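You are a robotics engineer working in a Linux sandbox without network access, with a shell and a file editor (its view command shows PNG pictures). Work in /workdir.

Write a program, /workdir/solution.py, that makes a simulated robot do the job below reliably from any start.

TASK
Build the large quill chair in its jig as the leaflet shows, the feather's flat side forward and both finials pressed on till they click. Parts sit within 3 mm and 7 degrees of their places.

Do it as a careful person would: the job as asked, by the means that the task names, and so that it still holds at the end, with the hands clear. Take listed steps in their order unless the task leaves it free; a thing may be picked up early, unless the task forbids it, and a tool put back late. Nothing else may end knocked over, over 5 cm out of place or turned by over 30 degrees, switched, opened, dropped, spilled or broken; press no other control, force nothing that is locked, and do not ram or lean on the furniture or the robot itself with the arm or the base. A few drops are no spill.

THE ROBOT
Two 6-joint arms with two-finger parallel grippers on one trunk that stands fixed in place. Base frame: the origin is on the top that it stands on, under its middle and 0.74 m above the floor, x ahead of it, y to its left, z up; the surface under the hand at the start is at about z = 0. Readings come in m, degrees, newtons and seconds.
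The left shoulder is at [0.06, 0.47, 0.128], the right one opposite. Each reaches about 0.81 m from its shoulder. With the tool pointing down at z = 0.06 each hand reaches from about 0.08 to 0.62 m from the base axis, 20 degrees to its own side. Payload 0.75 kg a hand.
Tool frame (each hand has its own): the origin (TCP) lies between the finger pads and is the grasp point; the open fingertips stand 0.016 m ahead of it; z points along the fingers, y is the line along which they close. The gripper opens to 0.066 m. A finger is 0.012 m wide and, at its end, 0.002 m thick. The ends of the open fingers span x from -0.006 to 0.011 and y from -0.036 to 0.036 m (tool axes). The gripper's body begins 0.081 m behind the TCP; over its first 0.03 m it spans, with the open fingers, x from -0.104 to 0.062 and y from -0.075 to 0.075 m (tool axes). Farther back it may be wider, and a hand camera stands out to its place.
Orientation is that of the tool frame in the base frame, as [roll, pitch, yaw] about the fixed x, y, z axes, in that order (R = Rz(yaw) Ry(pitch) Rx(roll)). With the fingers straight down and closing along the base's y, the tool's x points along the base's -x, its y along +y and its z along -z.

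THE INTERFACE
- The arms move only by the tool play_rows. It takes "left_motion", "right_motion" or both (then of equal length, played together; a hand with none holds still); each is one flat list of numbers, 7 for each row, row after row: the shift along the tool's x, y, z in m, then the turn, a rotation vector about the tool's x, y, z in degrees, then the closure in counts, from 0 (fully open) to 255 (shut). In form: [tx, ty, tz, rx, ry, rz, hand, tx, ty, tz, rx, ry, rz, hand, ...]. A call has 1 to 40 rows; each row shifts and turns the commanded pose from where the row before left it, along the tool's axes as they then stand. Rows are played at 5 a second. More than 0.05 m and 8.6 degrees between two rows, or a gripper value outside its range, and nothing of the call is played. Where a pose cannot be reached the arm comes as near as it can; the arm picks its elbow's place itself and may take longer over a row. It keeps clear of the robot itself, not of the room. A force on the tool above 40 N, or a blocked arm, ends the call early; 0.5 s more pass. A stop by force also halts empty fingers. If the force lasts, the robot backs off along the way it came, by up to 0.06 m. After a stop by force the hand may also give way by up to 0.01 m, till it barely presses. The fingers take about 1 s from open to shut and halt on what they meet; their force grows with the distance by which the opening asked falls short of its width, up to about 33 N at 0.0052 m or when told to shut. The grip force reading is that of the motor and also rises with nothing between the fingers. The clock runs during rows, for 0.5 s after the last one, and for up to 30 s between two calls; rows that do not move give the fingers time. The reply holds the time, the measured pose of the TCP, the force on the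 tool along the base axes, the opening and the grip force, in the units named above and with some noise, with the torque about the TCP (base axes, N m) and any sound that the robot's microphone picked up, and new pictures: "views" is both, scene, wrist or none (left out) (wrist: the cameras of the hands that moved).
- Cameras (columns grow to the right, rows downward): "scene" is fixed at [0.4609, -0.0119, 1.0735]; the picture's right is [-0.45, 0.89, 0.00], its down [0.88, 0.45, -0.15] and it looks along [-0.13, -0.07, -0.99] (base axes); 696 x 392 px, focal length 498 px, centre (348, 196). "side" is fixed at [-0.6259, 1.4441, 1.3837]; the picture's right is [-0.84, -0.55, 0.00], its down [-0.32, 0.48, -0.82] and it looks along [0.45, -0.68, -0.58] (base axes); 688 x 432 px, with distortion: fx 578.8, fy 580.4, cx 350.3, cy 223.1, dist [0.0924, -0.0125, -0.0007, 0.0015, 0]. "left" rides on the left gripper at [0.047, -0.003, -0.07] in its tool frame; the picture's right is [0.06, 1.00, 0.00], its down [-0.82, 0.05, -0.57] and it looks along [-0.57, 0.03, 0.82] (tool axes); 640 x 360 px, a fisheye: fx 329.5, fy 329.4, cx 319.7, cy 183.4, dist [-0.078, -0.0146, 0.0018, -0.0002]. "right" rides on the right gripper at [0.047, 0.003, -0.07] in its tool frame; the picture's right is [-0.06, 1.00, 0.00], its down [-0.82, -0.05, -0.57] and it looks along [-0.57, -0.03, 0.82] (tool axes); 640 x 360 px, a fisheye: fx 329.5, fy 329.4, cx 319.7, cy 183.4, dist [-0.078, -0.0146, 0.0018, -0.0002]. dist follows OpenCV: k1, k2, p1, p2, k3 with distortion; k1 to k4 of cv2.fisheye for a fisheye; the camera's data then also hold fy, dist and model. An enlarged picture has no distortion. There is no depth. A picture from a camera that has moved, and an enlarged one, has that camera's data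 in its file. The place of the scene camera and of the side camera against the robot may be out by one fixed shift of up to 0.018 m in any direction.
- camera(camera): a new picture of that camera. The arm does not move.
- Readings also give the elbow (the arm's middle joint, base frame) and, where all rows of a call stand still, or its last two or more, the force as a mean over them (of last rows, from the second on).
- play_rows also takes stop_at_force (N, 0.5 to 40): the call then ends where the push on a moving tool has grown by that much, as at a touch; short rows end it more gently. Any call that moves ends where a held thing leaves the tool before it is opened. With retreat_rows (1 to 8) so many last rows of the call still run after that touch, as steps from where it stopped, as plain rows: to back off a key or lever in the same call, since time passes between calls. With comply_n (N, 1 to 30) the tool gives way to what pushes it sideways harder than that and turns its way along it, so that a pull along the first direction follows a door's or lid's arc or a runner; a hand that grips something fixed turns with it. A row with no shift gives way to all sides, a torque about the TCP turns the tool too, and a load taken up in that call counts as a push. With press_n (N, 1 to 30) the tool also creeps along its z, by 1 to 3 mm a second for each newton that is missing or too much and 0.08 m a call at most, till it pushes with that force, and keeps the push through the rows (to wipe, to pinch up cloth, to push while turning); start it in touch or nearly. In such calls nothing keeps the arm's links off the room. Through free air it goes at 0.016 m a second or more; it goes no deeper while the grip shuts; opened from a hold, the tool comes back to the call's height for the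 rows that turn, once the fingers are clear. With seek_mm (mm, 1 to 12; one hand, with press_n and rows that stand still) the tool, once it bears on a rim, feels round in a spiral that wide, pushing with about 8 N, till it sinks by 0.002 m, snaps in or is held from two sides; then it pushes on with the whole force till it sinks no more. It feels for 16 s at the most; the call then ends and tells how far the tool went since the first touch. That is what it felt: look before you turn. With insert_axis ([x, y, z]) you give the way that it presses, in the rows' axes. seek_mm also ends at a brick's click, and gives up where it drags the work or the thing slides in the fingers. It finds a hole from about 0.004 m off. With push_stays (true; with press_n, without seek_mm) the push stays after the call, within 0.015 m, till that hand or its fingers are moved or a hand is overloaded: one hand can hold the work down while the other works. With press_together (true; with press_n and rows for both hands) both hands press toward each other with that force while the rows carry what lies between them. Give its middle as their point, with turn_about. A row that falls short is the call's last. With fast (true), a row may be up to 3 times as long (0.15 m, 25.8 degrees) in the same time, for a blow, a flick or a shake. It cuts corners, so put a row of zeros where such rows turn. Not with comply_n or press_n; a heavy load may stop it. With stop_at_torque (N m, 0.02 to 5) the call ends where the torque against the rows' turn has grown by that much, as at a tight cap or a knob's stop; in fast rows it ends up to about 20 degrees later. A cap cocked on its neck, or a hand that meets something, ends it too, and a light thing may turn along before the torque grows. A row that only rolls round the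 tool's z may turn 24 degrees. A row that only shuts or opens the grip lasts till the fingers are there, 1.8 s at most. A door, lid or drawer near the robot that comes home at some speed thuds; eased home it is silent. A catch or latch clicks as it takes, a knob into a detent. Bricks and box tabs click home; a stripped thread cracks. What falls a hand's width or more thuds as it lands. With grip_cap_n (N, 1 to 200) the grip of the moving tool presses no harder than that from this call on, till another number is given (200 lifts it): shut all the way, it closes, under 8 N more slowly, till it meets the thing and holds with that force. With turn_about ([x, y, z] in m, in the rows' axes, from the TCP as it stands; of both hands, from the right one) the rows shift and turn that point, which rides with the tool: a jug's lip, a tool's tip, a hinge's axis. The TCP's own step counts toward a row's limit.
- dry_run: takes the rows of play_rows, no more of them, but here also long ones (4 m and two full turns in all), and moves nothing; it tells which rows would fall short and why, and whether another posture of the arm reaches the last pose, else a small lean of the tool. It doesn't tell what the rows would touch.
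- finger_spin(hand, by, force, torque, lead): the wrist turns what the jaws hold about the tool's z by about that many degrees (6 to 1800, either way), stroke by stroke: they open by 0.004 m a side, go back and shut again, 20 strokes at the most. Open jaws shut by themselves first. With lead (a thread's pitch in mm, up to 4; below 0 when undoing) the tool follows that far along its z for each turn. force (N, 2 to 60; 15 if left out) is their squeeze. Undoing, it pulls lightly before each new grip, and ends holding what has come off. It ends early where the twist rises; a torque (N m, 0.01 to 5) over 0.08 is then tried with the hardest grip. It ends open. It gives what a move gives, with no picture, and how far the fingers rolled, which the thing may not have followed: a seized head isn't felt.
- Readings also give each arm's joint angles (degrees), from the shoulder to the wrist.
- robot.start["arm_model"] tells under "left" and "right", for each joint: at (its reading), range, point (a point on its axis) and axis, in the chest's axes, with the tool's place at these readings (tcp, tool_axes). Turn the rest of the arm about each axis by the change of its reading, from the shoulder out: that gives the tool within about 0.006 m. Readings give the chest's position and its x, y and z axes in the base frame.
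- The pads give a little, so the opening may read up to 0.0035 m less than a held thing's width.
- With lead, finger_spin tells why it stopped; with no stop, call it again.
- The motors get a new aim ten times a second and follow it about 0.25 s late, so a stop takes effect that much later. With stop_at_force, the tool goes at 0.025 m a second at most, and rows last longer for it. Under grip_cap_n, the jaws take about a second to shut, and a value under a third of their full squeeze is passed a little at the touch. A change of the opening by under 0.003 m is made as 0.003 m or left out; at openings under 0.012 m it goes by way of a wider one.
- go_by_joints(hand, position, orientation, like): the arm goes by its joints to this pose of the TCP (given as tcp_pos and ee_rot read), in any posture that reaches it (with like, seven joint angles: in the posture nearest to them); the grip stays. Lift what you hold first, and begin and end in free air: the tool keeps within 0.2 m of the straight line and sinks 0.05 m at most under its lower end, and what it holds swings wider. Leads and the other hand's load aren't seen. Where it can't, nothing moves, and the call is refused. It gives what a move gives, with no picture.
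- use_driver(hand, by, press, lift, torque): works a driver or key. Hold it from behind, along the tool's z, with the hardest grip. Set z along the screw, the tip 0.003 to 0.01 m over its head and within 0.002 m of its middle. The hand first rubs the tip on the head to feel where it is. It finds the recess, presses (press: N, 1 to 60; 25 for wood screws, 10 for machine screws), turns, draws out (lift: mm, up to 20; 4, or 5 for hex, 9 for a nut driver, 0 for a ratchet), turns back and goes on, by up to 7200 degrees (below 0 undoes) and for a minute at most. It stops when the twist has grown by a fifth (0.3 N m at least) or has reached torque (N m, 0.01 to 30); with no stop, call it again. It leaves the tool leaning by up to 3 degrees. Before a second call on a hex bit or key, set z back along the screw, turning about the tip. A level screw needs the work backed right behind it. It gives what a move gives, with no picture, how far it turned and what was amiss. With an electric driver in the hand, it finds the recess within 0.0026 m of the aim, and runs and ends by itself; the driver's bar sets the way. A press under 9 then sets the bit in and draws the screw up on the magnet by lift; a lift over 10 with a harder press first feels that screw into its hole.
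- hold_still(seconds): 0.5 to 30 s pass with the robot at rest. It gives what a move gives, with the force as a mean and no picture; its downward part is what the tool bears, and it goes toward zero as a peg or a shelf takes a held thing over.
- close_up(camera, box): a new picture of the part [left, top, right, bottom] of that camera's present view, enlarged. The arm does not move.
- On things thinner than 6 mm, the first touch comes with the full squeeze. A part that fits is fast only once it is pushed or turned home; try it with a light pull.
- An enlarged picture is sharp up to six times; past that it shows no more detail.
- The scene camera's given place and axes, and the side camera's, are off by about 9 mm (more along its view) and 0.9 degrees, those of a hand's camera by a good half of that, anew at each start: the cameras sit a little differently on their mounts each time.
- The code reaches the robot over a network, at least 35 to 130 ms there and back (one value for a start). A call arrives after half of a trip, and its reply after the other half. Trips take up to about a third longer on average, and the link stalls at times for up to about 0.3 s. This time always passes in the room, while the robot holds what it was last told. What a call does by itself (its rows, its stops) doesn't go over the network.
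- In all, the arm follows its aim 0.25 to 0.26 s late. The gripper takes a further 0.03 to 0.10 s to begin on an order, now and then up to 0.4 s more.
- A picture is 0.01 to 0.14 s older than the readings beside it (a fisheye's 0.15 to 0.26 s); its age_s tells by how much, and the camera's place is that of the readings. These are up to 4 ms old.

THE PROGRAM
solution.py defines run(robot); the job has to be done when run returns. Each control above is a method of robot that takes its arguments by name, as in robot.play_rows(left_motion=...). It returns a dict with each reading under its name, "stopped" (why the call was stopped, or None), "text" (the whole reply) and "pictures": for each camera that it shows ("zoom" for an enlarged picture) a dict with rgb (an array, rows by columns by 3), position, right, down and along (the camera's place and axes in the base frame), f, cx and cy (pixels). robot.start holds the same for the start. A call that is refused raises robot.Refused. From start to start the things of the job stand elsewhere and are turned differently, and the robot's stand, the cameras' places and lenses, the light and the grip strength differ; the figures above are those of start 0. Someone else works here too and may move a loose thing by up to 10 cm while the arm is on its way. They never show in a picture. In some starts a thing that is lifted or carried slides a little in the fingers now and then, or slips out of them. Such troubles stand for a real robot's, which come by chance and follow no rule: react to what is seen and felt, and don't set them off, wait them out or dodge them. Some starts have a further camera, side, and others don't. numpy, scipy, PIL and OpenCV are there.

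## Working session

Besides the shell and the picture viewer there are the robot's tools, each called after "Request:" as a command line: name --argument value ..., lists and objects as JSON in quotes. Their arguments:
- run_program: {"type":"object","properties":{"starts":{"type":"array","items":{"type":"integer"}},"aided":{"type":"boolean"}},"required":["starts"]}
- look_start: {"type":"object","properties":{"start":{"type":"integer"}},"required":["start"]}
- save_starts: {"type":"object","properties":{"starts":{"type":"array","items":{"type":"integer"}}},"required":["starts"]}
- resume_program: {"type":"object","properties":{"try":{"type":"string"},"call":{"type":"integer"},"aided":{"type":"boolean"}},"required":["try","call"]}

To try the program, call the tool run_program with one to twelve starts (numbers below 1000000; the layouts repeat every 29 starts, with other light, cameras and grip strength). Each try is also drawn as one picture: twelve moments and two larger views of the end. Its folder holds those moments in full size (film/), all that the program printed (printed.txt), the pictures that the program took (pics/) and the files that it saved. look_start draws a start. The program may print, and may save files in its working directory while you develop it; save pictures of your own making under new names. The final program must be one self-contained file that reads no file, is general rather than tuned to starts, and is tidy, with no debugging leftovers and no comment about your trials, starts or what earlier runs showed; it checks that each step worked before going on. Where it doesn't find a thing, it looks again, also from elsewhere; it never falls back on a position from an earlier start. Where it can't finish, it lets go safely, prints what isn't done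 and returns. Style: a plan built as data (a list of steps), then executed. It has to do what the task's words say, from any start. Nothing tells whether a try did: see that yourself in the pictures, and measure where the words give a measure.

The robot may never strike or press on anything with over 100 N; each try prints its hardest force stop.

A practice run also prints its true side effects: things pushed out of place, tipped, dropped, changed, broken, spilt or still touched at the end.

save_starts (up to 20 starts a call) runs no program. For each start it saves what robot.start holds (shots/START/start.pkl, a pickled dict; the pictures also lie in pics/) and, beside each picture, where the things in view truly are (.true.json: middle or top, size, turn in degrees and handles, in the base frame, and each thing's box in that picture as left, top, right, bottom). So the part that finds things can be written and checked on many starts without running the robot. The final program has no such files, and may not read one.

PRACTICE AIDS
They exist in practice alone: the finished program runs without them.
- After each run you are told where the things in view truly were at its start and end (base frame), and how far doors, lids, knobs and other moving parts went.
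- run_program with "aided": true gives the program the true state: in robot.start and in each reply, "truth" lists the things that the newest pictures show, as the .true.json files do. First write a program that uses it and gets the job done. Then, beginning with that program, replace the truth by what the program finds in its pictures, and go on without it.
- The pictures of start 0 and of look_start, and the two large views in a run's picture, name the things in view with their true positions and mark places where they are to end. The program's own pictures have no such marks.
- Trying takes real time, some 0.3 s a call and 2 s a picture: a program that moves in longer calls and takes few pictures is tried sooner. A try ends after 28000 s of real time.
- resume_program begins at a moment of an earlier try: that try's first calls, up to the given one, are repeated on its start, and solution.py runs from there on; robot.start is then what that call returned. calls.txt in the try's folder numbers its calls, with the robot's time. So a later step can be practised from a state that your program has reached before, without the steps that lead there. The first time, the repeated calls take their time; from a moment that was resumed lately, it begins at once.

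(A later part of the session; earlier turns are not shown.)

```bash
cd /workdir/dev; cat p7_plan.py; cat dbg.py
```

```text
# ---------------------------------------------------------------- the plan

# A step: the kind of part; the points of finished things that it goes on and its own matching points;
# the heights in those things' frames at which its underside meets them (gates) and is home; the forces
# with which it is pressed home, one after the other; whether it has to click; and on what, where and how
# hard the other hand bears meanwhile.
Step = collections.namedtuple("Step", "name kind onto own gates home forces clicks steadied",
                              defaults=[(4, 8), False, None])
LEGS = ["rear right leg", "front right leg", "rear left leg", "front left leg"]
POSTS = ["left post", "right post"]
ON_LEGS, ON_POSTS = ([(name, 0, 0) for name in names] for names in (LEGS, POSTS))
MIDDLE, ENDS = [(0, 0)], [(0, 36), (0, -36)]
PLAN = [
    *[Step(name, "leg", [("jig", *hole)], MIDDLE, [26], 8) for name, hole in zip(LEGS, LEG_HOLES)],
    Step("stretcher", "stretcher", ON_LEGS, LEG_HOLES, [87, 78.5], 35),
    Step("seat", "seat", ON_LEGS, LEG_HOLES, [87], 78),
    Step("pad", "pad", [("seat", 0, 0)], MIDDLE, [10], 4),
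    *[Step(name, "post", [("seat", *hole)], MIDDLE, [10], 1) for name, hole in zip(POSTS, POST_HOLES)],
    Step("back rail", "rail", ON_POSTS, ENDS, [133, 113.5], 28),
    Step("feather", "feather", [("back rail", 0, 0)], MIDDLE, [9], 0),
    Step("crest", "crest", ON_POSTS, ENDS, [133], 113),
    *[Step(name, "finial", [("crest", *end)], MIDDLE, [20], 12, (11, 13, 15, 18, 21), True, ("pad", (-14, 0, 18), 8))
      for name, end in zip(("first finial", "second finial"), ENDS)],
]


def run(robot):
    builder = Builder(robot)
    try:
        builder.take_stock()
        builder.build(PLAN)
    except Trouble as trouble:
        print(f"Stopped: {trouble}.")
    undone = [step.name for step in builder.undone(PLAN)]
    print("Not done: " + ", ".join(undone) + "." if undone else "The chair is built.")
    builder.park()


# ======== development hook (not part of the final program)
import pickle, time, traceback, sys, os
np.set_printoptions(precision=1, suppress=True, linewidth=220)
LOG = open('log.txt', 'a', buffering=1)
class Proxy:
    def __init__(s, r, n=0): s.r, s.n, s.start, s.Refused, s.t, s.truth = r, n, r.start, r.Refused, 0, None
    def __getattr__(s, k):
        def f(**a):
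            s.n += 1; o = getattr(s.r, k)(**a); s.t = o.get('t', s.t)
            snd = o.get('heard')
            if o.get('truth'): s.truth = o['truth']
            if snd or o.get('stopped'): log('   !!', o.get('stopped'), snd)
            return o
        return f
P = None; NPIC = [0]; KNOWN = set()
_print = print
def log(*a): _print(*[f'{x:.2f}' if isinstance(x, float) else x for x in a], file=LOG)
def tw(a, b): return to_twist(inv(a) @ b) * [1, 1, 1, 57.3, 57.3, 57.3]
def dump(b, arm, views, tag):
    NPIC[0] += 1; ims = [cv2.resize(draw(v, b.in_sight(v, arm)), (480, 480), interpolation=cv2.INTER_AREA) for v in views]
    cv2.putText(ims[0], f'{NPIC[0]} {tag}', (3, 15), 0, .5, (0, 255, 255), 1); cv2.imwrite(f'v{NPIC[0]:03d}.jpg', np.hstack(ims)); return f'v{NPIC[0]}'
def hook(cls, name, after):
    f = getattr(cls, name)
    def g(*a, **k):
        t = time.process_time()
        try: r = f(*a, **k)
        except Trouble as e: log('   trouble in', name, e); raise
        after(r, time.process_time() - t, *a, **k); return r
    setattr(cls, name, g)
def _reg(r, t, b, arm, views, doubted=(), touching=False):
    u = [x for x in b.in_sight(views[0], arm) if x not in doubted and not x.rides]
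    d = (views[0].pose @ inv(arm.eye))[:3, 3] - b.before[:3, 3]
    if len(arm.sights) > 6 or not r: log(f'  look#{P.n}', arm.hand[0], 'ok' if r else 'FAIL', 'T' * touching, f'{sum(x.matched for x in u):.0f}/{sum(x.seen for x in u)}', 'd', d, *[f'{x.name}:{x.share():.1f}' for x in u if x.seen > 25 and x.share() < .5], '' if r else dump(b, arm, views, 'fail'))
_r = Bench.register
def reg(b, arm, *a, **k): b.before = arm.tool(); return _r(b, arm, *a, **k)
Bench.register = reg; hook(Bench, 'register', _reg)
def true(part):
    T = P.truth['things'] if isinstance(P.truth, dict) else P.truth or []
    return ' '.join(f"TRUE {np.array(t['centre']) * 1000} {t.get('yaw')} {t.get('tilt')}" for t in T if part.name == 'feather' and part.name in t['name'])
def _meas(r, t, b, arm, views, part, starts, cov, reach=6):
    who = sys._getframe(2).f_code.co_name
    if who == 'judge': return
    if who == 'refine': who = sys._getframe(3).f_code.co_name
    W = views[0].pose @ part.pose if part.rides else part.pose
    log('   meas', who, part.name, f'{r:.2f}/{part.seen}', 'd', tw(starts[0], part.pose), 'at', W[:3, 3], 'ax', W[:2, 2] * 57.3, f'yaw {yaw_of(W) / DEG:.1f}', dump(b, arm, views, who), true(part))
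hook(Bench, 'measure', _meas)
def _fine(name):
    f0 = getattr(Arm, name)
    def g(arm, goal, *a, **k):
        p = (arm.eye @ arm.held.pose)[:3, 3] if arm.held else PAD; f = lambda: apply(arm.tool(), p) - apply(goal, p)
        b = f(); f0(arm, goal, *a, **k)
        log('    ' + name, a[1:2] or '', b, '->', f(), 'turn', turn_of(arm.tool()[:3, :3] @ goal[:3, :3].T) / DEG, f"Fz {arm.reply[arm.hand + '_wrist_force'][2]:.0f}")
    setattr(Arm, name, g)
_fine('creep'); _fine('press')
hook(Arm, 'grip', lambda r, t, arm, o, **k: log('    grip', o, 'width', arm.width))
def _choose(r, t, b, step, part):
    g, home = r[0], b.seating(step, step.home) if r[1] is None else r[1]
    if r[1] is not None: g = g._replace(twin=0); log(' RELAY')
    a, c = part.pose @ g.hold, part.twins(home)[g.twin] @ g.hold
    hd = lambda T: f'head {np.arctan2(T[1, 1], T[0, 1]) / DEG - 90:.0f} lean {np.arcsin(-T[2, 0]) / DEG:.0f} q {(g.arm.solve(inv(g.arm.stand) @ T) / DEG).round()}'
    log(' choose', g.arm.hand, apply(g.hold, PAD), hd(a), '->', hd(c), 'short', g.short, 'cost', g.cost, 'opening', g.opening, f'{t:.0f}s')
hook(Builder, 'route', _choose)
hook(Builder, 'sits', lambda r, t, b, step, part, near=None: log('  sits', r, 'UNSEEN' if part.pose is None else tw(b.seating(step, step.home), part.pose), f'sd {part.cov[5, 5] ** .5 / DEG:.1f}'))
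def _rev(r, t, b, plan):
    log('== 99 review', [s.name for s in r], 'call', P.n, 't', int(P.t), 'cpu', int(time.process_time()))
    for s in [s for s in plan if s.name in b.done]: p = b.done[s.name]; log('   ', s.name, tw(b.seating(s, s.home), p.pose), f'{p.matched:.0f}/{p.seen}', p.clicked)
    for a in b.arms: pass
hook(Builder, 'review', _rev)
for _n in ('put_back', 'set_down', 'release', 'open_up', 'regrip'): hook(Builder, _n, lambda r, t, *a, _n=_n: log('  did', _n))
def _sp(r, t, b, arm, point, fitting):
    T = r[0]; log(' steady', arm.hand, f'head {np.arctan2(T[1, 2], T[0, 2]) / DEG:.0f} lean {np.arccos(-T[2, 2]) / DEG:.0f} q {(arm.reach(T) / DEG).round()} apart {hands_apart((T, 0), (fitting.tool(12), 35)):.0f} {t:.0f}s')
hook(Builder, 'steadying_pose', _sp)
def print(*a): _print(*a); log('PRINT', *a)
def save(b, name):
    album, b.album, b.robot = b.album, [], None
    for a in b.arms: a.robot = None
    _K(open(f'state_{name}.pkl', 'wb')).dump((b, P.n, NPIC[0]))
    b.album, b.robot = album, P
    for a in b.arms: a.robot = P
class _K(pickle.Pickler):
    def persistent_id(s, o): return o.__name__ if isinstance(o, type) and o.__name__ in ('Builder', 'Arm', 'Part', 'Body', 'Shape', 'View', 'Step', 'Grasp') else None
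class _U(pickle.Unpickler):
    def persistent_load(s, n): return globals()[n]
_perform = Builder.perform
def perform(b, step, part):
    k = PLAN.index(step)
    if part.tries == 1: part.tries = 0; save(b, k); part.tries = 1
    log(f'== {k} {step.name} call {P.n} t {P.t:.0f} cpu {time.process_time():.0f}')
    if k > LAST: raise SystemExit
    return _perform(b, step, part)
Builder.perform = perform
_run = run
def run(robot):
    global P
    P = Proxy(robot)
    try:
        if RESUME:
            b, P.n, NPIC[0] = _U(open(RESUME, 'rb')).load(); b.robot = P
            for a in b.arms: a.robot = P; a.steadies = False
            for p in b.parts: p.handles = KINDS[p.name][2]
            for p in b.parts: p.tries, p.colour = 0, KINDS[p.name][1]
            b.losses = 0
            Builder.take_stock = lambda s: None; Builder.__init__ = lambda s, r: s.__dict__.update(b.__dict__)
        _run(P)
    except SystemExit: pass
    except Exception: log(traceback.format_exc()); print(traceback.format_exc()[-300:])
    log('end call', P.n, 't', P.t, 'cpu', time.process_time())
```

```bash
cd /workdir/dev; sed -n 275,312p p6_job.py
```

```text
    def fetch(self, step, part):
        """Take a part so that it can be fitted; if it lies too awkwardly for that, lay it better first."""
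        for _ in range(3):
            if part.name not in RODS or part.strayed:
                self.find(part)
            part.strayed = True
            grasp, place = self.route(step, part)
            part.origin = part.pose
            self.grab(part, grasp)
            grasp.arm.glide(lifted(grasp.arm.tool(), 30), pace=8, free=False)
            if place is None:
                return grasp
            self.lay_down(grasp.arm, place)
        raise Trouble(f"the {part.name} does not come to lie well")

    def regrip(self, step, part):
        """Take hold of a part that rests on the chair but is not home."""
        for knack in KNACKS[:2]:
            grasp = self.choose(part, self.seating(step, step.gates[0]), self.seating(step, step.home), knack)
            if grasp:
                self.grab(part, grasp)
                return grasp
        raise Trouble(f"there is no way to take the {part.name} on the chair")

    # ------------------------------------------------------------ holding the chair down

    def steadying_pose(self, arm, point, fitting):
        """How the fingers can bear on a point, clear of the hand that fits: the tool's pose and its lowest tip."""
        tips, out = np.vstack(both_fingers(finger_section(0), AJAR)), point - apply(arm.stand, arm.shoulder)
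        top, bottom = fitting.tool(fitting.step.gates[0] + 24), fitting.tool(fitting.step.home)
        best = (np.inf,)
        for turn, lean, roll in grid(range(-30, 46, 15), (45, 55, 65), range(-90, 91, 30)) * DEG:
            tool = pointing((0, 0, 0), np.arctan2(out[1], out[0]) + turn * arm.side, lean) @ flat(0, 0, 0, roll)
            tip = tips[apply(tool, tips)[:, 2].argmin()]
            tool = pose(point - apply(tool, tip)) @ tool
            cost = strain(arm.reach(tool)) + roll ** 2
            if cost < best[0] and arm.reaches(tool):
                way = [backed(lifted(tool, 22), back) for back in (0, 30, 60, 90)]
```

```bash
cd /workdir/dev; cat p5_bench.py
```

```text
# ---------------------------------------------------------------- the bench: what is where

# Where each hand's camera looks at first: x, y on its own side, distance, turn and lean.
SURVEY = [(0, 130, 300, 20, 0), (-40, 320, 280, 0, -20), (-60, 390, 300, 20, -20), (130, 320, 280, -15, -20),
          (90, 60, 280, 20, -15), (-20, 130, 190, -30, 25), (0, 180, 200, 60, 5)]


def find_mat(pictures):
    """The mat's pose in the robot's base frame, roughly, from the green area in the pictures."""
    cell = 5.0
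    ground = grid(np.arange(0, 800, cell), np.arange(-750, 750, cell), [MAT])
    votes = np.zeros(len(ground), np.float32)
    for picture in pictures:
        view = View(picture)
        uv = view.project(apply(inv(view.given), ground))
        r, g, b = sample(view.smooth, uv[:, None])[:, 0].T + 4
        bright = view.inside(uv) & (r + g + b > np.median(view.grey))
        votes += bright * ((g > 1.06 * r) * (g < 1.75 * r) * 1.0 - 0.6 * (r > 1.15 * g) * (g > 1.2 * b))
    best = (-np.inf,)
    for yaw in np.arange(-20, 21, 1.0) * DEG:
        x, y, _ = np.abs(grid(*[np.arange(-90, 91) * cell] * 2, [0]) @ rot(Z, yaw)).T
        sheet = ((x < 160) & (y < 400)).reshape(181, 181).astype(np.float32)
        score = cv2.filter2D(votes.reshape(160, 300), -1, sheet, borderType=cv2.BORDER_CONSTANT).ravel()
        score[np.abs(ground[:, 1]) > 300] = -np.inf
        best = max(best, (score.max(), yaw, score.argmax()))
    return flat(*ground[best[2], :2], 0, best[1])


def pointing(point, heading=0.0, lean=0.0):
    """A tool pose whose fingers lean from straight down toward a heading, the camera below them."""
    return pose(point, rot(Z, heading) @ rot(Y, -lean) @ np.diag([-1.0, 1, -1]))


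@functools.lru_cache(None)
def hand_balls(width):
    """Balls (centres and radii, in the tool's frame) that cover the hand with a margin."""
    balls = []
    for back in (0, 3, 6, 10, 14, 19, 24, 30, 36, 43, 50, 57, 64):
        a, b, c, d = np.array(finger_section(back))
        ring = np.vstack([np.linspace(a, c, 3 + back // 12), np.linspace(b, d, 3 + back // 12)])
        balls += [np.c_[side, np.full(len(ring), 0.8 + 0.06 * back)] for side in both_fingers(ring, width)]
    for xs, ys, zs, radius in (((-28, -14, 0, 14, 28), np.linspace(-68, 68, 11), (-88, -104), 13),
                               ((-97, -80, -63, -46), (-21, -7, 7, 21), (-88, -104), 13),
                               ((-85, -55), (0,), (-125,), 30), ((48,), (-8, 8), (-72, -90), 19),
                               ((0,), (0,), (-140, -170, -200), 45)):
        points = grid(xs, ys, zs)
        balls.append(np.c_[points, np.full(len(points), radius)])
    for side in both_fingers(grid((-18, 1, 20), (14, 28), (-55, -70)), width):
        balls.append(np.c_[side, np.full(len(side), 11)])
    return np.vstack(balls)


def hands_apart(*hands):
    """The least distance between two hands, each given by its tool's pose and its opening."""
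    a, b = (np.c_[apply(tool, balls[:, :3]), balls[:, 3]]
            for tool, balls in ((tool, hand_balls(2 * round(width / 2))) for tool, width in hands))
    return (cdist(a[:, :3], b[:, :3]) - a[:, 3:] - b[:, 3]).min()


class Bench:
    """The arms, the believed poses of all things, and looking and travelling among them."""

    SLACK = spread((0.1, 0.1, 0.03), 0.2)

    def __init__(self, robot):
        self.robot = robot
        self.arms = [Arm(robot, "left"), Arm(robot, "right")]
        self.mat = Body("mat", board_shape(), np.eye(4))
        self.room = Body("room", room_shape(), np.eye(4))
        self.jig = Part("jig", flat(-35, 0, MAT), spread((1.5, 1.5, 0.05), (0.05, 0.05, 1)))
        racked = ([("leg", 95, y, MAT) for y in (300, 252, 204, 156)]
                  + [("post", 105, -156, 13), ("post", 105, -268, 13), ("feather", 105, -212, 13)])
        self.parts = [Part(kind, flat(*at), spread(0.3, 0.5)) for kind, *at in racked]
        self.album = []
        self.parts += [Part(kind) for kind in ("stretcher", "seat", "pad", "rail", "crest", "finial", "finial")]

    def standing(self):
        """The parts whose places are known and which no hand holds."""
        return [p for p in [self.jig] + self.parts if p.pose is not None and not p.rides]

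    def other(self, arm):
        return self.arms[arm is self.arms[0]]

    # ------------------------------------------------------------ moving among things

    def clearance(self, arm, tool, width, load=None, ignore=()):
        """The least distance from the hand, and from a load's points in its frame, to anything else."""
        balls = hand_balls(2 * round(width / 2))
        if load is not None:
            balls = np.vstack([balls, np.c_[load, np.ones(len(load))]])
        points, radii = apply(tool, balls[:, :3]), balls[:, 3]
        least = self.room.shape.gap(points[::2] if points[:, 2].min() > 60 else points)
        least = (least - (radii[::2] if points[:, 2].min() > 60 else radii)).min()
        low = points[:, 2] - radii < 60
        if low.any():
            least = min(least, (self.mat.shape.gap(points[low]) - radii[low]).min())
        for part in self.standing():
            near = np.linalg.norm(points - part.centre(), axis=1) - radii < part.radius + min(least, 30)
            if near.any() and part not in ignore:
                least = min(least, (part.shape.gap(apply(inv(part.pose), points[near])) - radii[near]).min())
        return least

    def way(self, arm, goal, margin, guesses):
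        """Joint angles that lead to the goal with a margin from everything (less near the ends), or None."""
        load = apply(arm.eye @ arm.held.pose, arm.held.hull) if arm.held else None
        other = self.other(arm).tool(), self.other(arm).width

        def room_at(q):
            tool = arm.tool(q)
            room = self.clearance(arm, tool, arm.width, load)
            if norm((tool - other[0])[:3, 3]) < 550:
                room = min(room, hands_apart((tool, arm.width), other) - 25)
            return tool[:3, 3], room

        def clear(a, b):
            count = 2 + int(np.abs(b - a) @ (550, 550, 450, 200, 220, 80) / min(14, margin + 2))
            for q in np.linspace(a, b, count)[np.argsort(np.abs(np.linspace(-1, 1, count)))]:
                at, room = room_at(q)
                if room < min([margin] + [r - 1.5 + 0.2 * max(0, norm(at - p) - 35) for p, r in ends]):
                    return False
            return True

        def ways_out(q):
            tool = arm.tool(q)
            ways = [arm.reach(lifted(tool, up)) for up in (50, 110, 190)] + [arm.reach(backed(tool, 70))]
            ways += [q - np.array([0, up, 0, 0, -up, 0]) * DEG for up in (12, 25, 40)]
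            ways += list(q + RANDOM.normal((0, -22, 5, 0, 10, 0), (8, 10, 14, 10, 14, 10), (guesses, 6)) * DEG)
            return [q] + [w for w in ways if arm.allows(w) and clear(q, w)][:9]

        ends = [room_at(arm.q), room_at(goal)]
        if clear(arm.q, goal):
            return [goal]
        pairs = list(itertools.product(ways_out(arm.q), ways_out(goal)))
        pairs.sort(key=lambda p: norm(p[0] - arm.q) + norm(p[1] - p[0]) + norm(goal - p[1]))
        tucked = np.array([(arm.q[0] + goal[0]) / 2, -0.45, 1.7, 0, 1.3, (arm.q[5] + goal[5]) / 2])
        for way in [[a, b] for a, b in pairs] + [[a, tucked, b] for a, b in pairs]:
            if all(clear(u, v) for u, v in zip(way, way[1:])):
                return way + [goal]
        return None

    def travel(self, arm, goal):
        """Go to the goal's joint angles by a clear way; the tighter it is, the slower."""
        if not arm.allows(goal):
            raise Trouble(f"the {arm.hand} arm does not reach")
        for margin, guesses, pace in ((16, 0, 30), (16, 25, 30), (9, 25, 14), (5, 25, 7)):
            way = self.way(arm, goal, margin, guesses)
            if way:
                return arm.follow(way, pace)
        raise Trouble(f"no clear way for the {arm.hand} arm")

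    def rest_pose(self, arm):
        return arm.solve(pointing(arm.shoulder * (1, 0.95, 0) + (210, 0, 270), -0.1 * arm.side))

    def make_way(self, arm):
        """Send the other arm back to its own side."""
        other = self.other(arm)
        if np.abs(other.q - self.rest_pose(other)).max() > 0.1:
            self.travel(other, self.rest_pose(other))

    def park(self):
        for arm in self.arms:
            try:
                if arm.sights:
                    self.travel(arm, self.rest_pose(arm))
            except Trouble as trouble:
                print(f"Not parked: {trouble}.")

    def gaze(self, arm, point, distance, turn=0.0, lean=0.0):
        """Bring the camera to look at a point from a distance, near the given turn and lean; False if it can't."""
        out = apply(arm.stand, arm.shoulder)
        heading = np.arctan2(point[1] - out[1], point[0] - out[0]) + turn * DEG
        changes = sorted(grid((0, 25, -25, 50, -50, 90, -90), (0, 10, -10, 20, 30, 45), (0, 40, 90)),
                         key=lambda c: np.abs(c) @ (0.5, 1, 0.7))
        for more_turn, more_lean, back in changes:
            tool = pointing((0, 0, 0), heading + more_turn * DEG, (lean + more_lean) * DEG)
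            camera = tool @ arm.eye
            tool[:3, 3] = point - camera[:3, 3] - (distance + back) * camera[:3, :3] @ unit((0, -0.22, 1))
            q = arm.reach(tool)
            if arm.allows(q) and strain(q) < 3 and self.clearance(arm, tool, 66) > 12:
                self.make_way(arm)
                self.travel(arm, q)
                if arm.closure:
                    arm.grip(66)
                return True
        return False

    # ------------------------------------------------------------ looking

    def shoot(self, arm, spots=()):
        """A wide picture and enlarged ones of spots (point, radius)."""
        pictures = [arm.picture()]
        for point, radius in spots:
            c = apply(inv(arm.camera()), point)
            if c[2] > 20:
                pictures.append(arm.picture(c, int(np.clip(700 * radius / norm(c), 100, 260))))
        views = [View(picture) for picture in pictures]
        for view in views:
            block_fingers(view, arm.eye, arm.width)
        return views

    def look(self, arm, spots=(), doubted=(), touching=False):
        """Take pictures and learn from them where the hand is."""
        for _ in range(2):
            views = self.shoot(arm, spots)
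            if self.register(arm, views, doubted, touching):
                break
        return views

    def in_sight(self, view, arm):
        things = []
        for part in self.standing():
            c = apply(inv(view.pose), part.centre())
            if c[2] > -part.radius and np.abs(c[:2]).max() < 0.8 * c[2] + 1.3 * part.radius:
                things.append(part)
        return [self.mat] + things + ([arm.held] if arm.held else [])

    def register(self, arm, views, doubted=(), touching=False):
        """Fit the camera and all things in sight but the doubted ones; learn the arm's errors from it."""
        view = views[0]
        q = arm.solve(view.given @ inv(arm.mount))
        view.pose, j = arm.predict(q, True)
        view.cov = 2 * (j @ arm.error_cov @ j.T + arm.MISFIT) + touching * spread(2, 0.5)
        bodies = self.in_sight(view, arm)
        used = [b for b in bodies if b not in doubted and not b.rides]
        lost = len(arm.sights) < 5
        if lost:
            view.pose = self.lock_on(view, bodies, used, 0.1 if arm.sights else 0.3)
        guess, info = view.pose, np.linalg.inv(view.cov)
        before = [(part, part.pose, part.cov) for part in used[1:]]
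        for part in used[1:]:
            part.cov = part.cov + self.SLACK
        fit(views, bodies, used, used[1:], (14, 9, 6, 4, 3, 2) if touching else (9, 6, 4, 3, 2))
        for part, place, cov in before:
            if part.seen < 15 or part.share() < 0.45:
                part.pose, part.cov = place, cov
        seen, matched = (sum(getattr(b, k) for b in used) for k in ("seen", "matched"))
        if matched > (0.62 if lost else 0.4) * seen + 20:
            if not touching:
                arm.learn(q, view.pose, np.linalg.inv(view.cov) - info, info @ to_twist(inv(guess) @ view.pose))
                arm.last_sight = (q, to_twist(inv(arm.predict(q)) @ view.pose))
            return True
        for view in views:
            view.pose = arm.camera(q)
        return False

    def lock_on(self, view, bodies, used, angle):
        """The camera's pose while the arm's errors are still little known."""
        cov, best = view.cov, (0, view.pose)
        for shift in ((0, 0, 0), (0, 0, 0), (25, 0, 0), (-25, 0, 0), (0, 25, 0), (0, -25, 0)):
            view.pose = best[1] @ pose(shift)
            for place in [view.pose] + swivel(view, bodies, used, angle):
                view.pose, view.cov = place, spread(25, 4)
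                fit([view], bodies, used, [], (14, 11, 8, 5, 3))
                share = sum(b.matched for b in used) / (sum(b.seen for b in used) + 50)
                best = max(best, (share, view.pose), key=lambda b: b[0])
            if best[0] > 0.72:
                break
            angle = 0.12
        view.cov = cov
        return best[1]

    def measure(self, arm, views, part, starts, cov, reach=6):
        """Fit a part from each of several starting poses, the camera fixed, and keep the best fit. Edges are sought
        within the reach (pixels) of the first pose and a little farther from the others."""
        view, results = views[0], []
        place, certainty = view.pose, view.cov
        bodies = [b for b in self.in_sight(view, arm) if b is not part] + [part]
        for k, start in enumerate(starts):
            part.pose, part.cov, view.cov = start, cov, spread(0.01, 0.002)
            fit(views, bodies, [part], [part], [r for r in (9, 6, 4, 3, 2) if r <= reach + 3 * (k > 0)])
            results.append((part.matched - 0.35 * part.seen + 3 * (k == 0), part.pose, part.cov, part.seen, part.matched))
            view.pose = place
        view.cov = certainty
        _, part.pose, part.cov, part.seen, part.matched = max(results, key=lambda r: r[0])
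        return part.share()

    def refine(self, arm, views, part, start, cov):
        """Measure a resting part from a starting pose; a poor fit may cling to a shadow, so others are tried."""
        share = self.measure(arm, views, part, [start], cov, 9)
        if share < 0.72:
            middle, steps = pose(part.centre()), np.arange(-4, 4.1, 0.5)
            moves = middle @ from_twists(grid(steps, steps, [0], [0], [0], 0.7 * steps / part.radius)) @ inv(middle)
            share = self.measure(arm, views, part, self.likely(arm, views[-1], part, moves, 1), cov, 3)
        return share

    def likely(self, arm, view, part, moves, apart):
        """The part's pose, and those few of the moved poses that suit the picture best."""
        bodies = [b for b in self.in_sight(view, arm) if b is not part] + [part]
        p, t, _, _ = view.edges(part, bodies, 5)
        if len(p) < 8:
            return [part.pose]
        places = moves @ part.pose
        thin = slice(None, None, len(p) // 150 + 1)
        scores = rate(view, p[thin], t[thin], places if part.rides else inv(view.pose) @ places, 2)
        where = (places @ np.c_[part.hull[[0, len(part.hull) // 2, -1]], np.ones(3)].T).reshape(len(places), -1)
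        return [part.pose] + [places[k] for k in peaks(scores, where, apart, 3)]

    # ------------------------------------------------------------ finding loose parts

    def likeness(self, arm, view, part):
        """How much each pixel has the part's colour; the mat serves as the measure for the light."""
        r, g, b = cv2.split(np.log(cv2.blur(view.smooth, (3, 3)) + 4))
        tones = cv2.merge([r - g, g - b, (r + g + b) / 3])
        c = apply(inv(view.pose), grid(np.arange(-150, 151, 6.0), np.arange(-390, 391, 6.0), [MAT]))
        u, v = view.project(c[view.inside(view.project(c)) & (c[:, 2] > 20)]).astype(int).T
        mat = tones[v, u][view.blocked[v, u] == 0]
        if len(mat) > 500 or len(mat) > 50 and arm.white is None:
            arm.white = np.median(mat[mat[:, 0] <= np.percentile(mat[:, 0], 50)], 0)
        tone, leeway = part.colour
        tones = np.minimum(tones - arm.white, (np.inf, BRASS[0][1], np.inf))
        like = np.exp(-0.5 * (((tones - tone) / leeway) ** 2).sum(2)).astype(np.float32)
        taken = view.blocked.copy()
        solids = [grid(*box.T) for box in self.mat.shape.boxes[1:3]]
        solids += [apply(p.pose, p.hull) for p in self.in_sight(view, arm)[1:] if p is not part and not p.rides]
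        for points in solids:
            taken |= view.silhouette(apply(inv(view.pose), points))
        return np.where(taken, np.minimum(like, 0.2), like).astype(np.float32)

    def ground(self, part):
        """Points on which a loose part may lie."""
        ground = grid(np.arange(-300, 270, 3.0), np.arange(-560, 560, 3.0), [0])
        ground[(np.abs(ground[:, :2]) < (160, 400)).all(1), 2] = MAT
        ground = ground[self.room.shape.gap(ground + (0, 0, 14)) > -4]
        if part.name in ("stretcher", "seat", "rail", "crest"):
            battens = Shape()
            battens.boxes = self.mat.shape.boxes[3:]
            ground[battens.gap(ground) < 36, 2] = 16
        for other in self.standing():
            if other is not part:
                near = np.flatnonzero(np.linalg.norm(ground - other.centre(), axis=1) < other.radius + 30)
                taken = other.shape.gap(apply(inv(other.pose), ground[near] + (0, 0, 7))) < 6
                ground = np.delete(ground, near[taken], 0)
        return ground

    def spot(self, arm, views, part, ground):
        """Search the pictures of one look for a loose part; returns how well the best place fits, and that place."""
        view = views[0]
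        like, to_cam, found = self.likeness(arm, view, part), inv(view.pose), []
        padded = np.pad(like, 1, constant_values=0.2)

        def colour(points):
            u, v = np.moveaxis(np.clip(view.project(apply(to_cam, points)) + 1.5, 0, view.size + 1).astype(int), -1, 0)
            return padded[v, u].mean(-1)

        c = apply(to_cam, ground)
        ground = ground[view.inside(view.project(c), 5) & (c[:, 2] < 480) & (c[:, 2] > 30)]
        period = 2 * np.pi / (part.turns if part.turns < 24 else 1)
        for yaw in np.linspace(0, period, int(period * max(part.radius, 14) / 5), endpoint=False):
            lying = flat(0, 0, 0, yaw) @ part.rest
            cores, spots = apply(lying, part.cores), ground
            for count, least in ((4, 0.2), (24, 0.35)):
                spots = spots[colour(spots[:, None] + cores[:count]) > least]
            if not len(spots):
                continue
            places = np.tile(lying, (len(spots), 1, 1))
            places[:, :3, 3] += spots
            for count, keep in ((24, 100), (140, 5)):
                eye = inv(to_cam @ places[0])[:3, 3]
                p, t, _, start, ok = part.shape.outline(eye)
                thin = np.flatnonzero(ok)[::len(p) // (2 * count) + 1]
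                thin = thin[~part.shape.hides(start[thin], eye)]
                scores = rate(view, p[thin], t[thin], to_cam @ places, 3)
                scores += 0.15 * colour(part.cores @ places[:, :3, :3].transpose(0, 2, 1) + places[:, None, :3, 3])
                order = np.argsort(-scores)[:keep]
                places, scores = places[order], scores[order]
            found += zip(scores, places)
        if not found:
            return 0, None

        def judge(place):
            if part.name in LYING:
                below = ground[np.linalg.norm((ground - apply(place, part.middle))[:, :2], axis=1).argmin(), 2]
                place = lifted(place, below + part.rest[2, 3] - place[2, 3])
            share = self.measure(arm, views, part, [place], self.lying_doubt(part), 9)
            points = apply(to_cam @ part.pose, part.hull)
            inner, size = view.silhouette(points), max(1, int(1.5 * view.f / max(points[:, 2].mean(), 30)))
            ring = cv2.dilate(inner, np.ones((6 * size + 1,) * 2)) > cv2.dilate(inner, np.ones((2 * size + 1,) * 2))
            contrast = colour(apply(part.pose, part.cores)) - 0.8 * like[ring].sum() / (ring.sum() + 1)
            return share * (1 - view.covered(points)) * min(1.0, 2 * max(contrast, 0)) ** 0.5, part.pose

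        scores, places = np.array([f[0] for f in found]), np.array([f[1] for f in found])
        where, known = places[:, :3, :3] @ part.middle + places[:, :3, 3], (part.pose, part.cov)
        best = max((judge(places[k]) for k in peaks(scores, where, 8, 3)), key=lambda b: b[0])
        if best[0] > 0.2:
            middle, count = pose(apply(best[1], part.middle)), {"seat": 4, "finial": 8}.get(part.name, 1)
            turned = [middle @ flat(0, 0, 0, 2 * np.pi * k / count) @ inv(middle) for k in range(count)]
            best = max([best] + [judge(judge(turn @ best[1])[1]) for turn in turned], key=lambda b: b[0])
        part.pose, part.cov = known
        return best

    def lying_doubt(self, part):
        if part.name in ("stretcher", "seat", "rail", "crest", "pad"):
            return spread((4, 4, 4), (4, 4, 6))
        return spread((0.4, 4, 4), (12, 2, 0.1))

    def survey(self):
        """Find the mat, learn each arm's errors and look over the kit."""
        for arm in self.arms:
            arm.jump(self.rest_pose(arm))
        overviews = [self.robot.camera(camera="scene")["pictures"]["scene"]]
        for arm in self.arms:
            pictures = []
            for y, turn in ((300, 0.6), (230, -0.5)):
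                arm.follow([arm.solve(pointing((270, y * arm.side, 290), turn * arm.side, -0.2))])
                pictures.append(arm.picture())
            overviews += pictures
            arm.eye, share = sight_fingers([View(p) for p in pictures], arm.mount, arm.width)
            if share < 0.4:
                raise Trouble(f"the {arm.hand} camera does not make out the fingers")
        stand = inv(find_mat(overviews))
        for arm in self.arms:
            arm.stand = stand
        for arm in self.arms:
            self.scan(arm, 0)
            if len(arm.sights) < 4:
                raise Trouble(f"the {arm.hand} camera does not make out the mat")

    def scan(self, arm, shift):
        """Look over the arm's side of the bench and put the pictures in the album."""
        failed = []
        for x, y, distance, turn, lean in SURVEY:
            point = np.array([x - 60 * shift, (y + 70 * shift) * arm.side, MAT])
            if self.gaze(arm, point, distance, (turn + 35 * shift) * arm.side, lean):
                view, = self.shoot(arm)
                if self.register(arm, [view]):
                    self.album.append((arm, view.picture, view.pose))
                else:
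                    failed.append(view)
        self.album += [(arm, view.picture, view.pose) for view in failed if self.register(arm, [view])]


def strain(q):
    """How awkward a posture is."""
    waist, _, elbow, roll, pitch, spin = q / DEG
    return ((roll / 70) ** 2 + (spin / 130) ** 2 + (max(0, 72 - elbow) / 22) ** 2 + (max(0, elbow - 140) / 25) ** 2
            + (max(0, 32 - pitch) / 14) ** 2 + (max(0, pitch - 105) / 14) ** 2)
```

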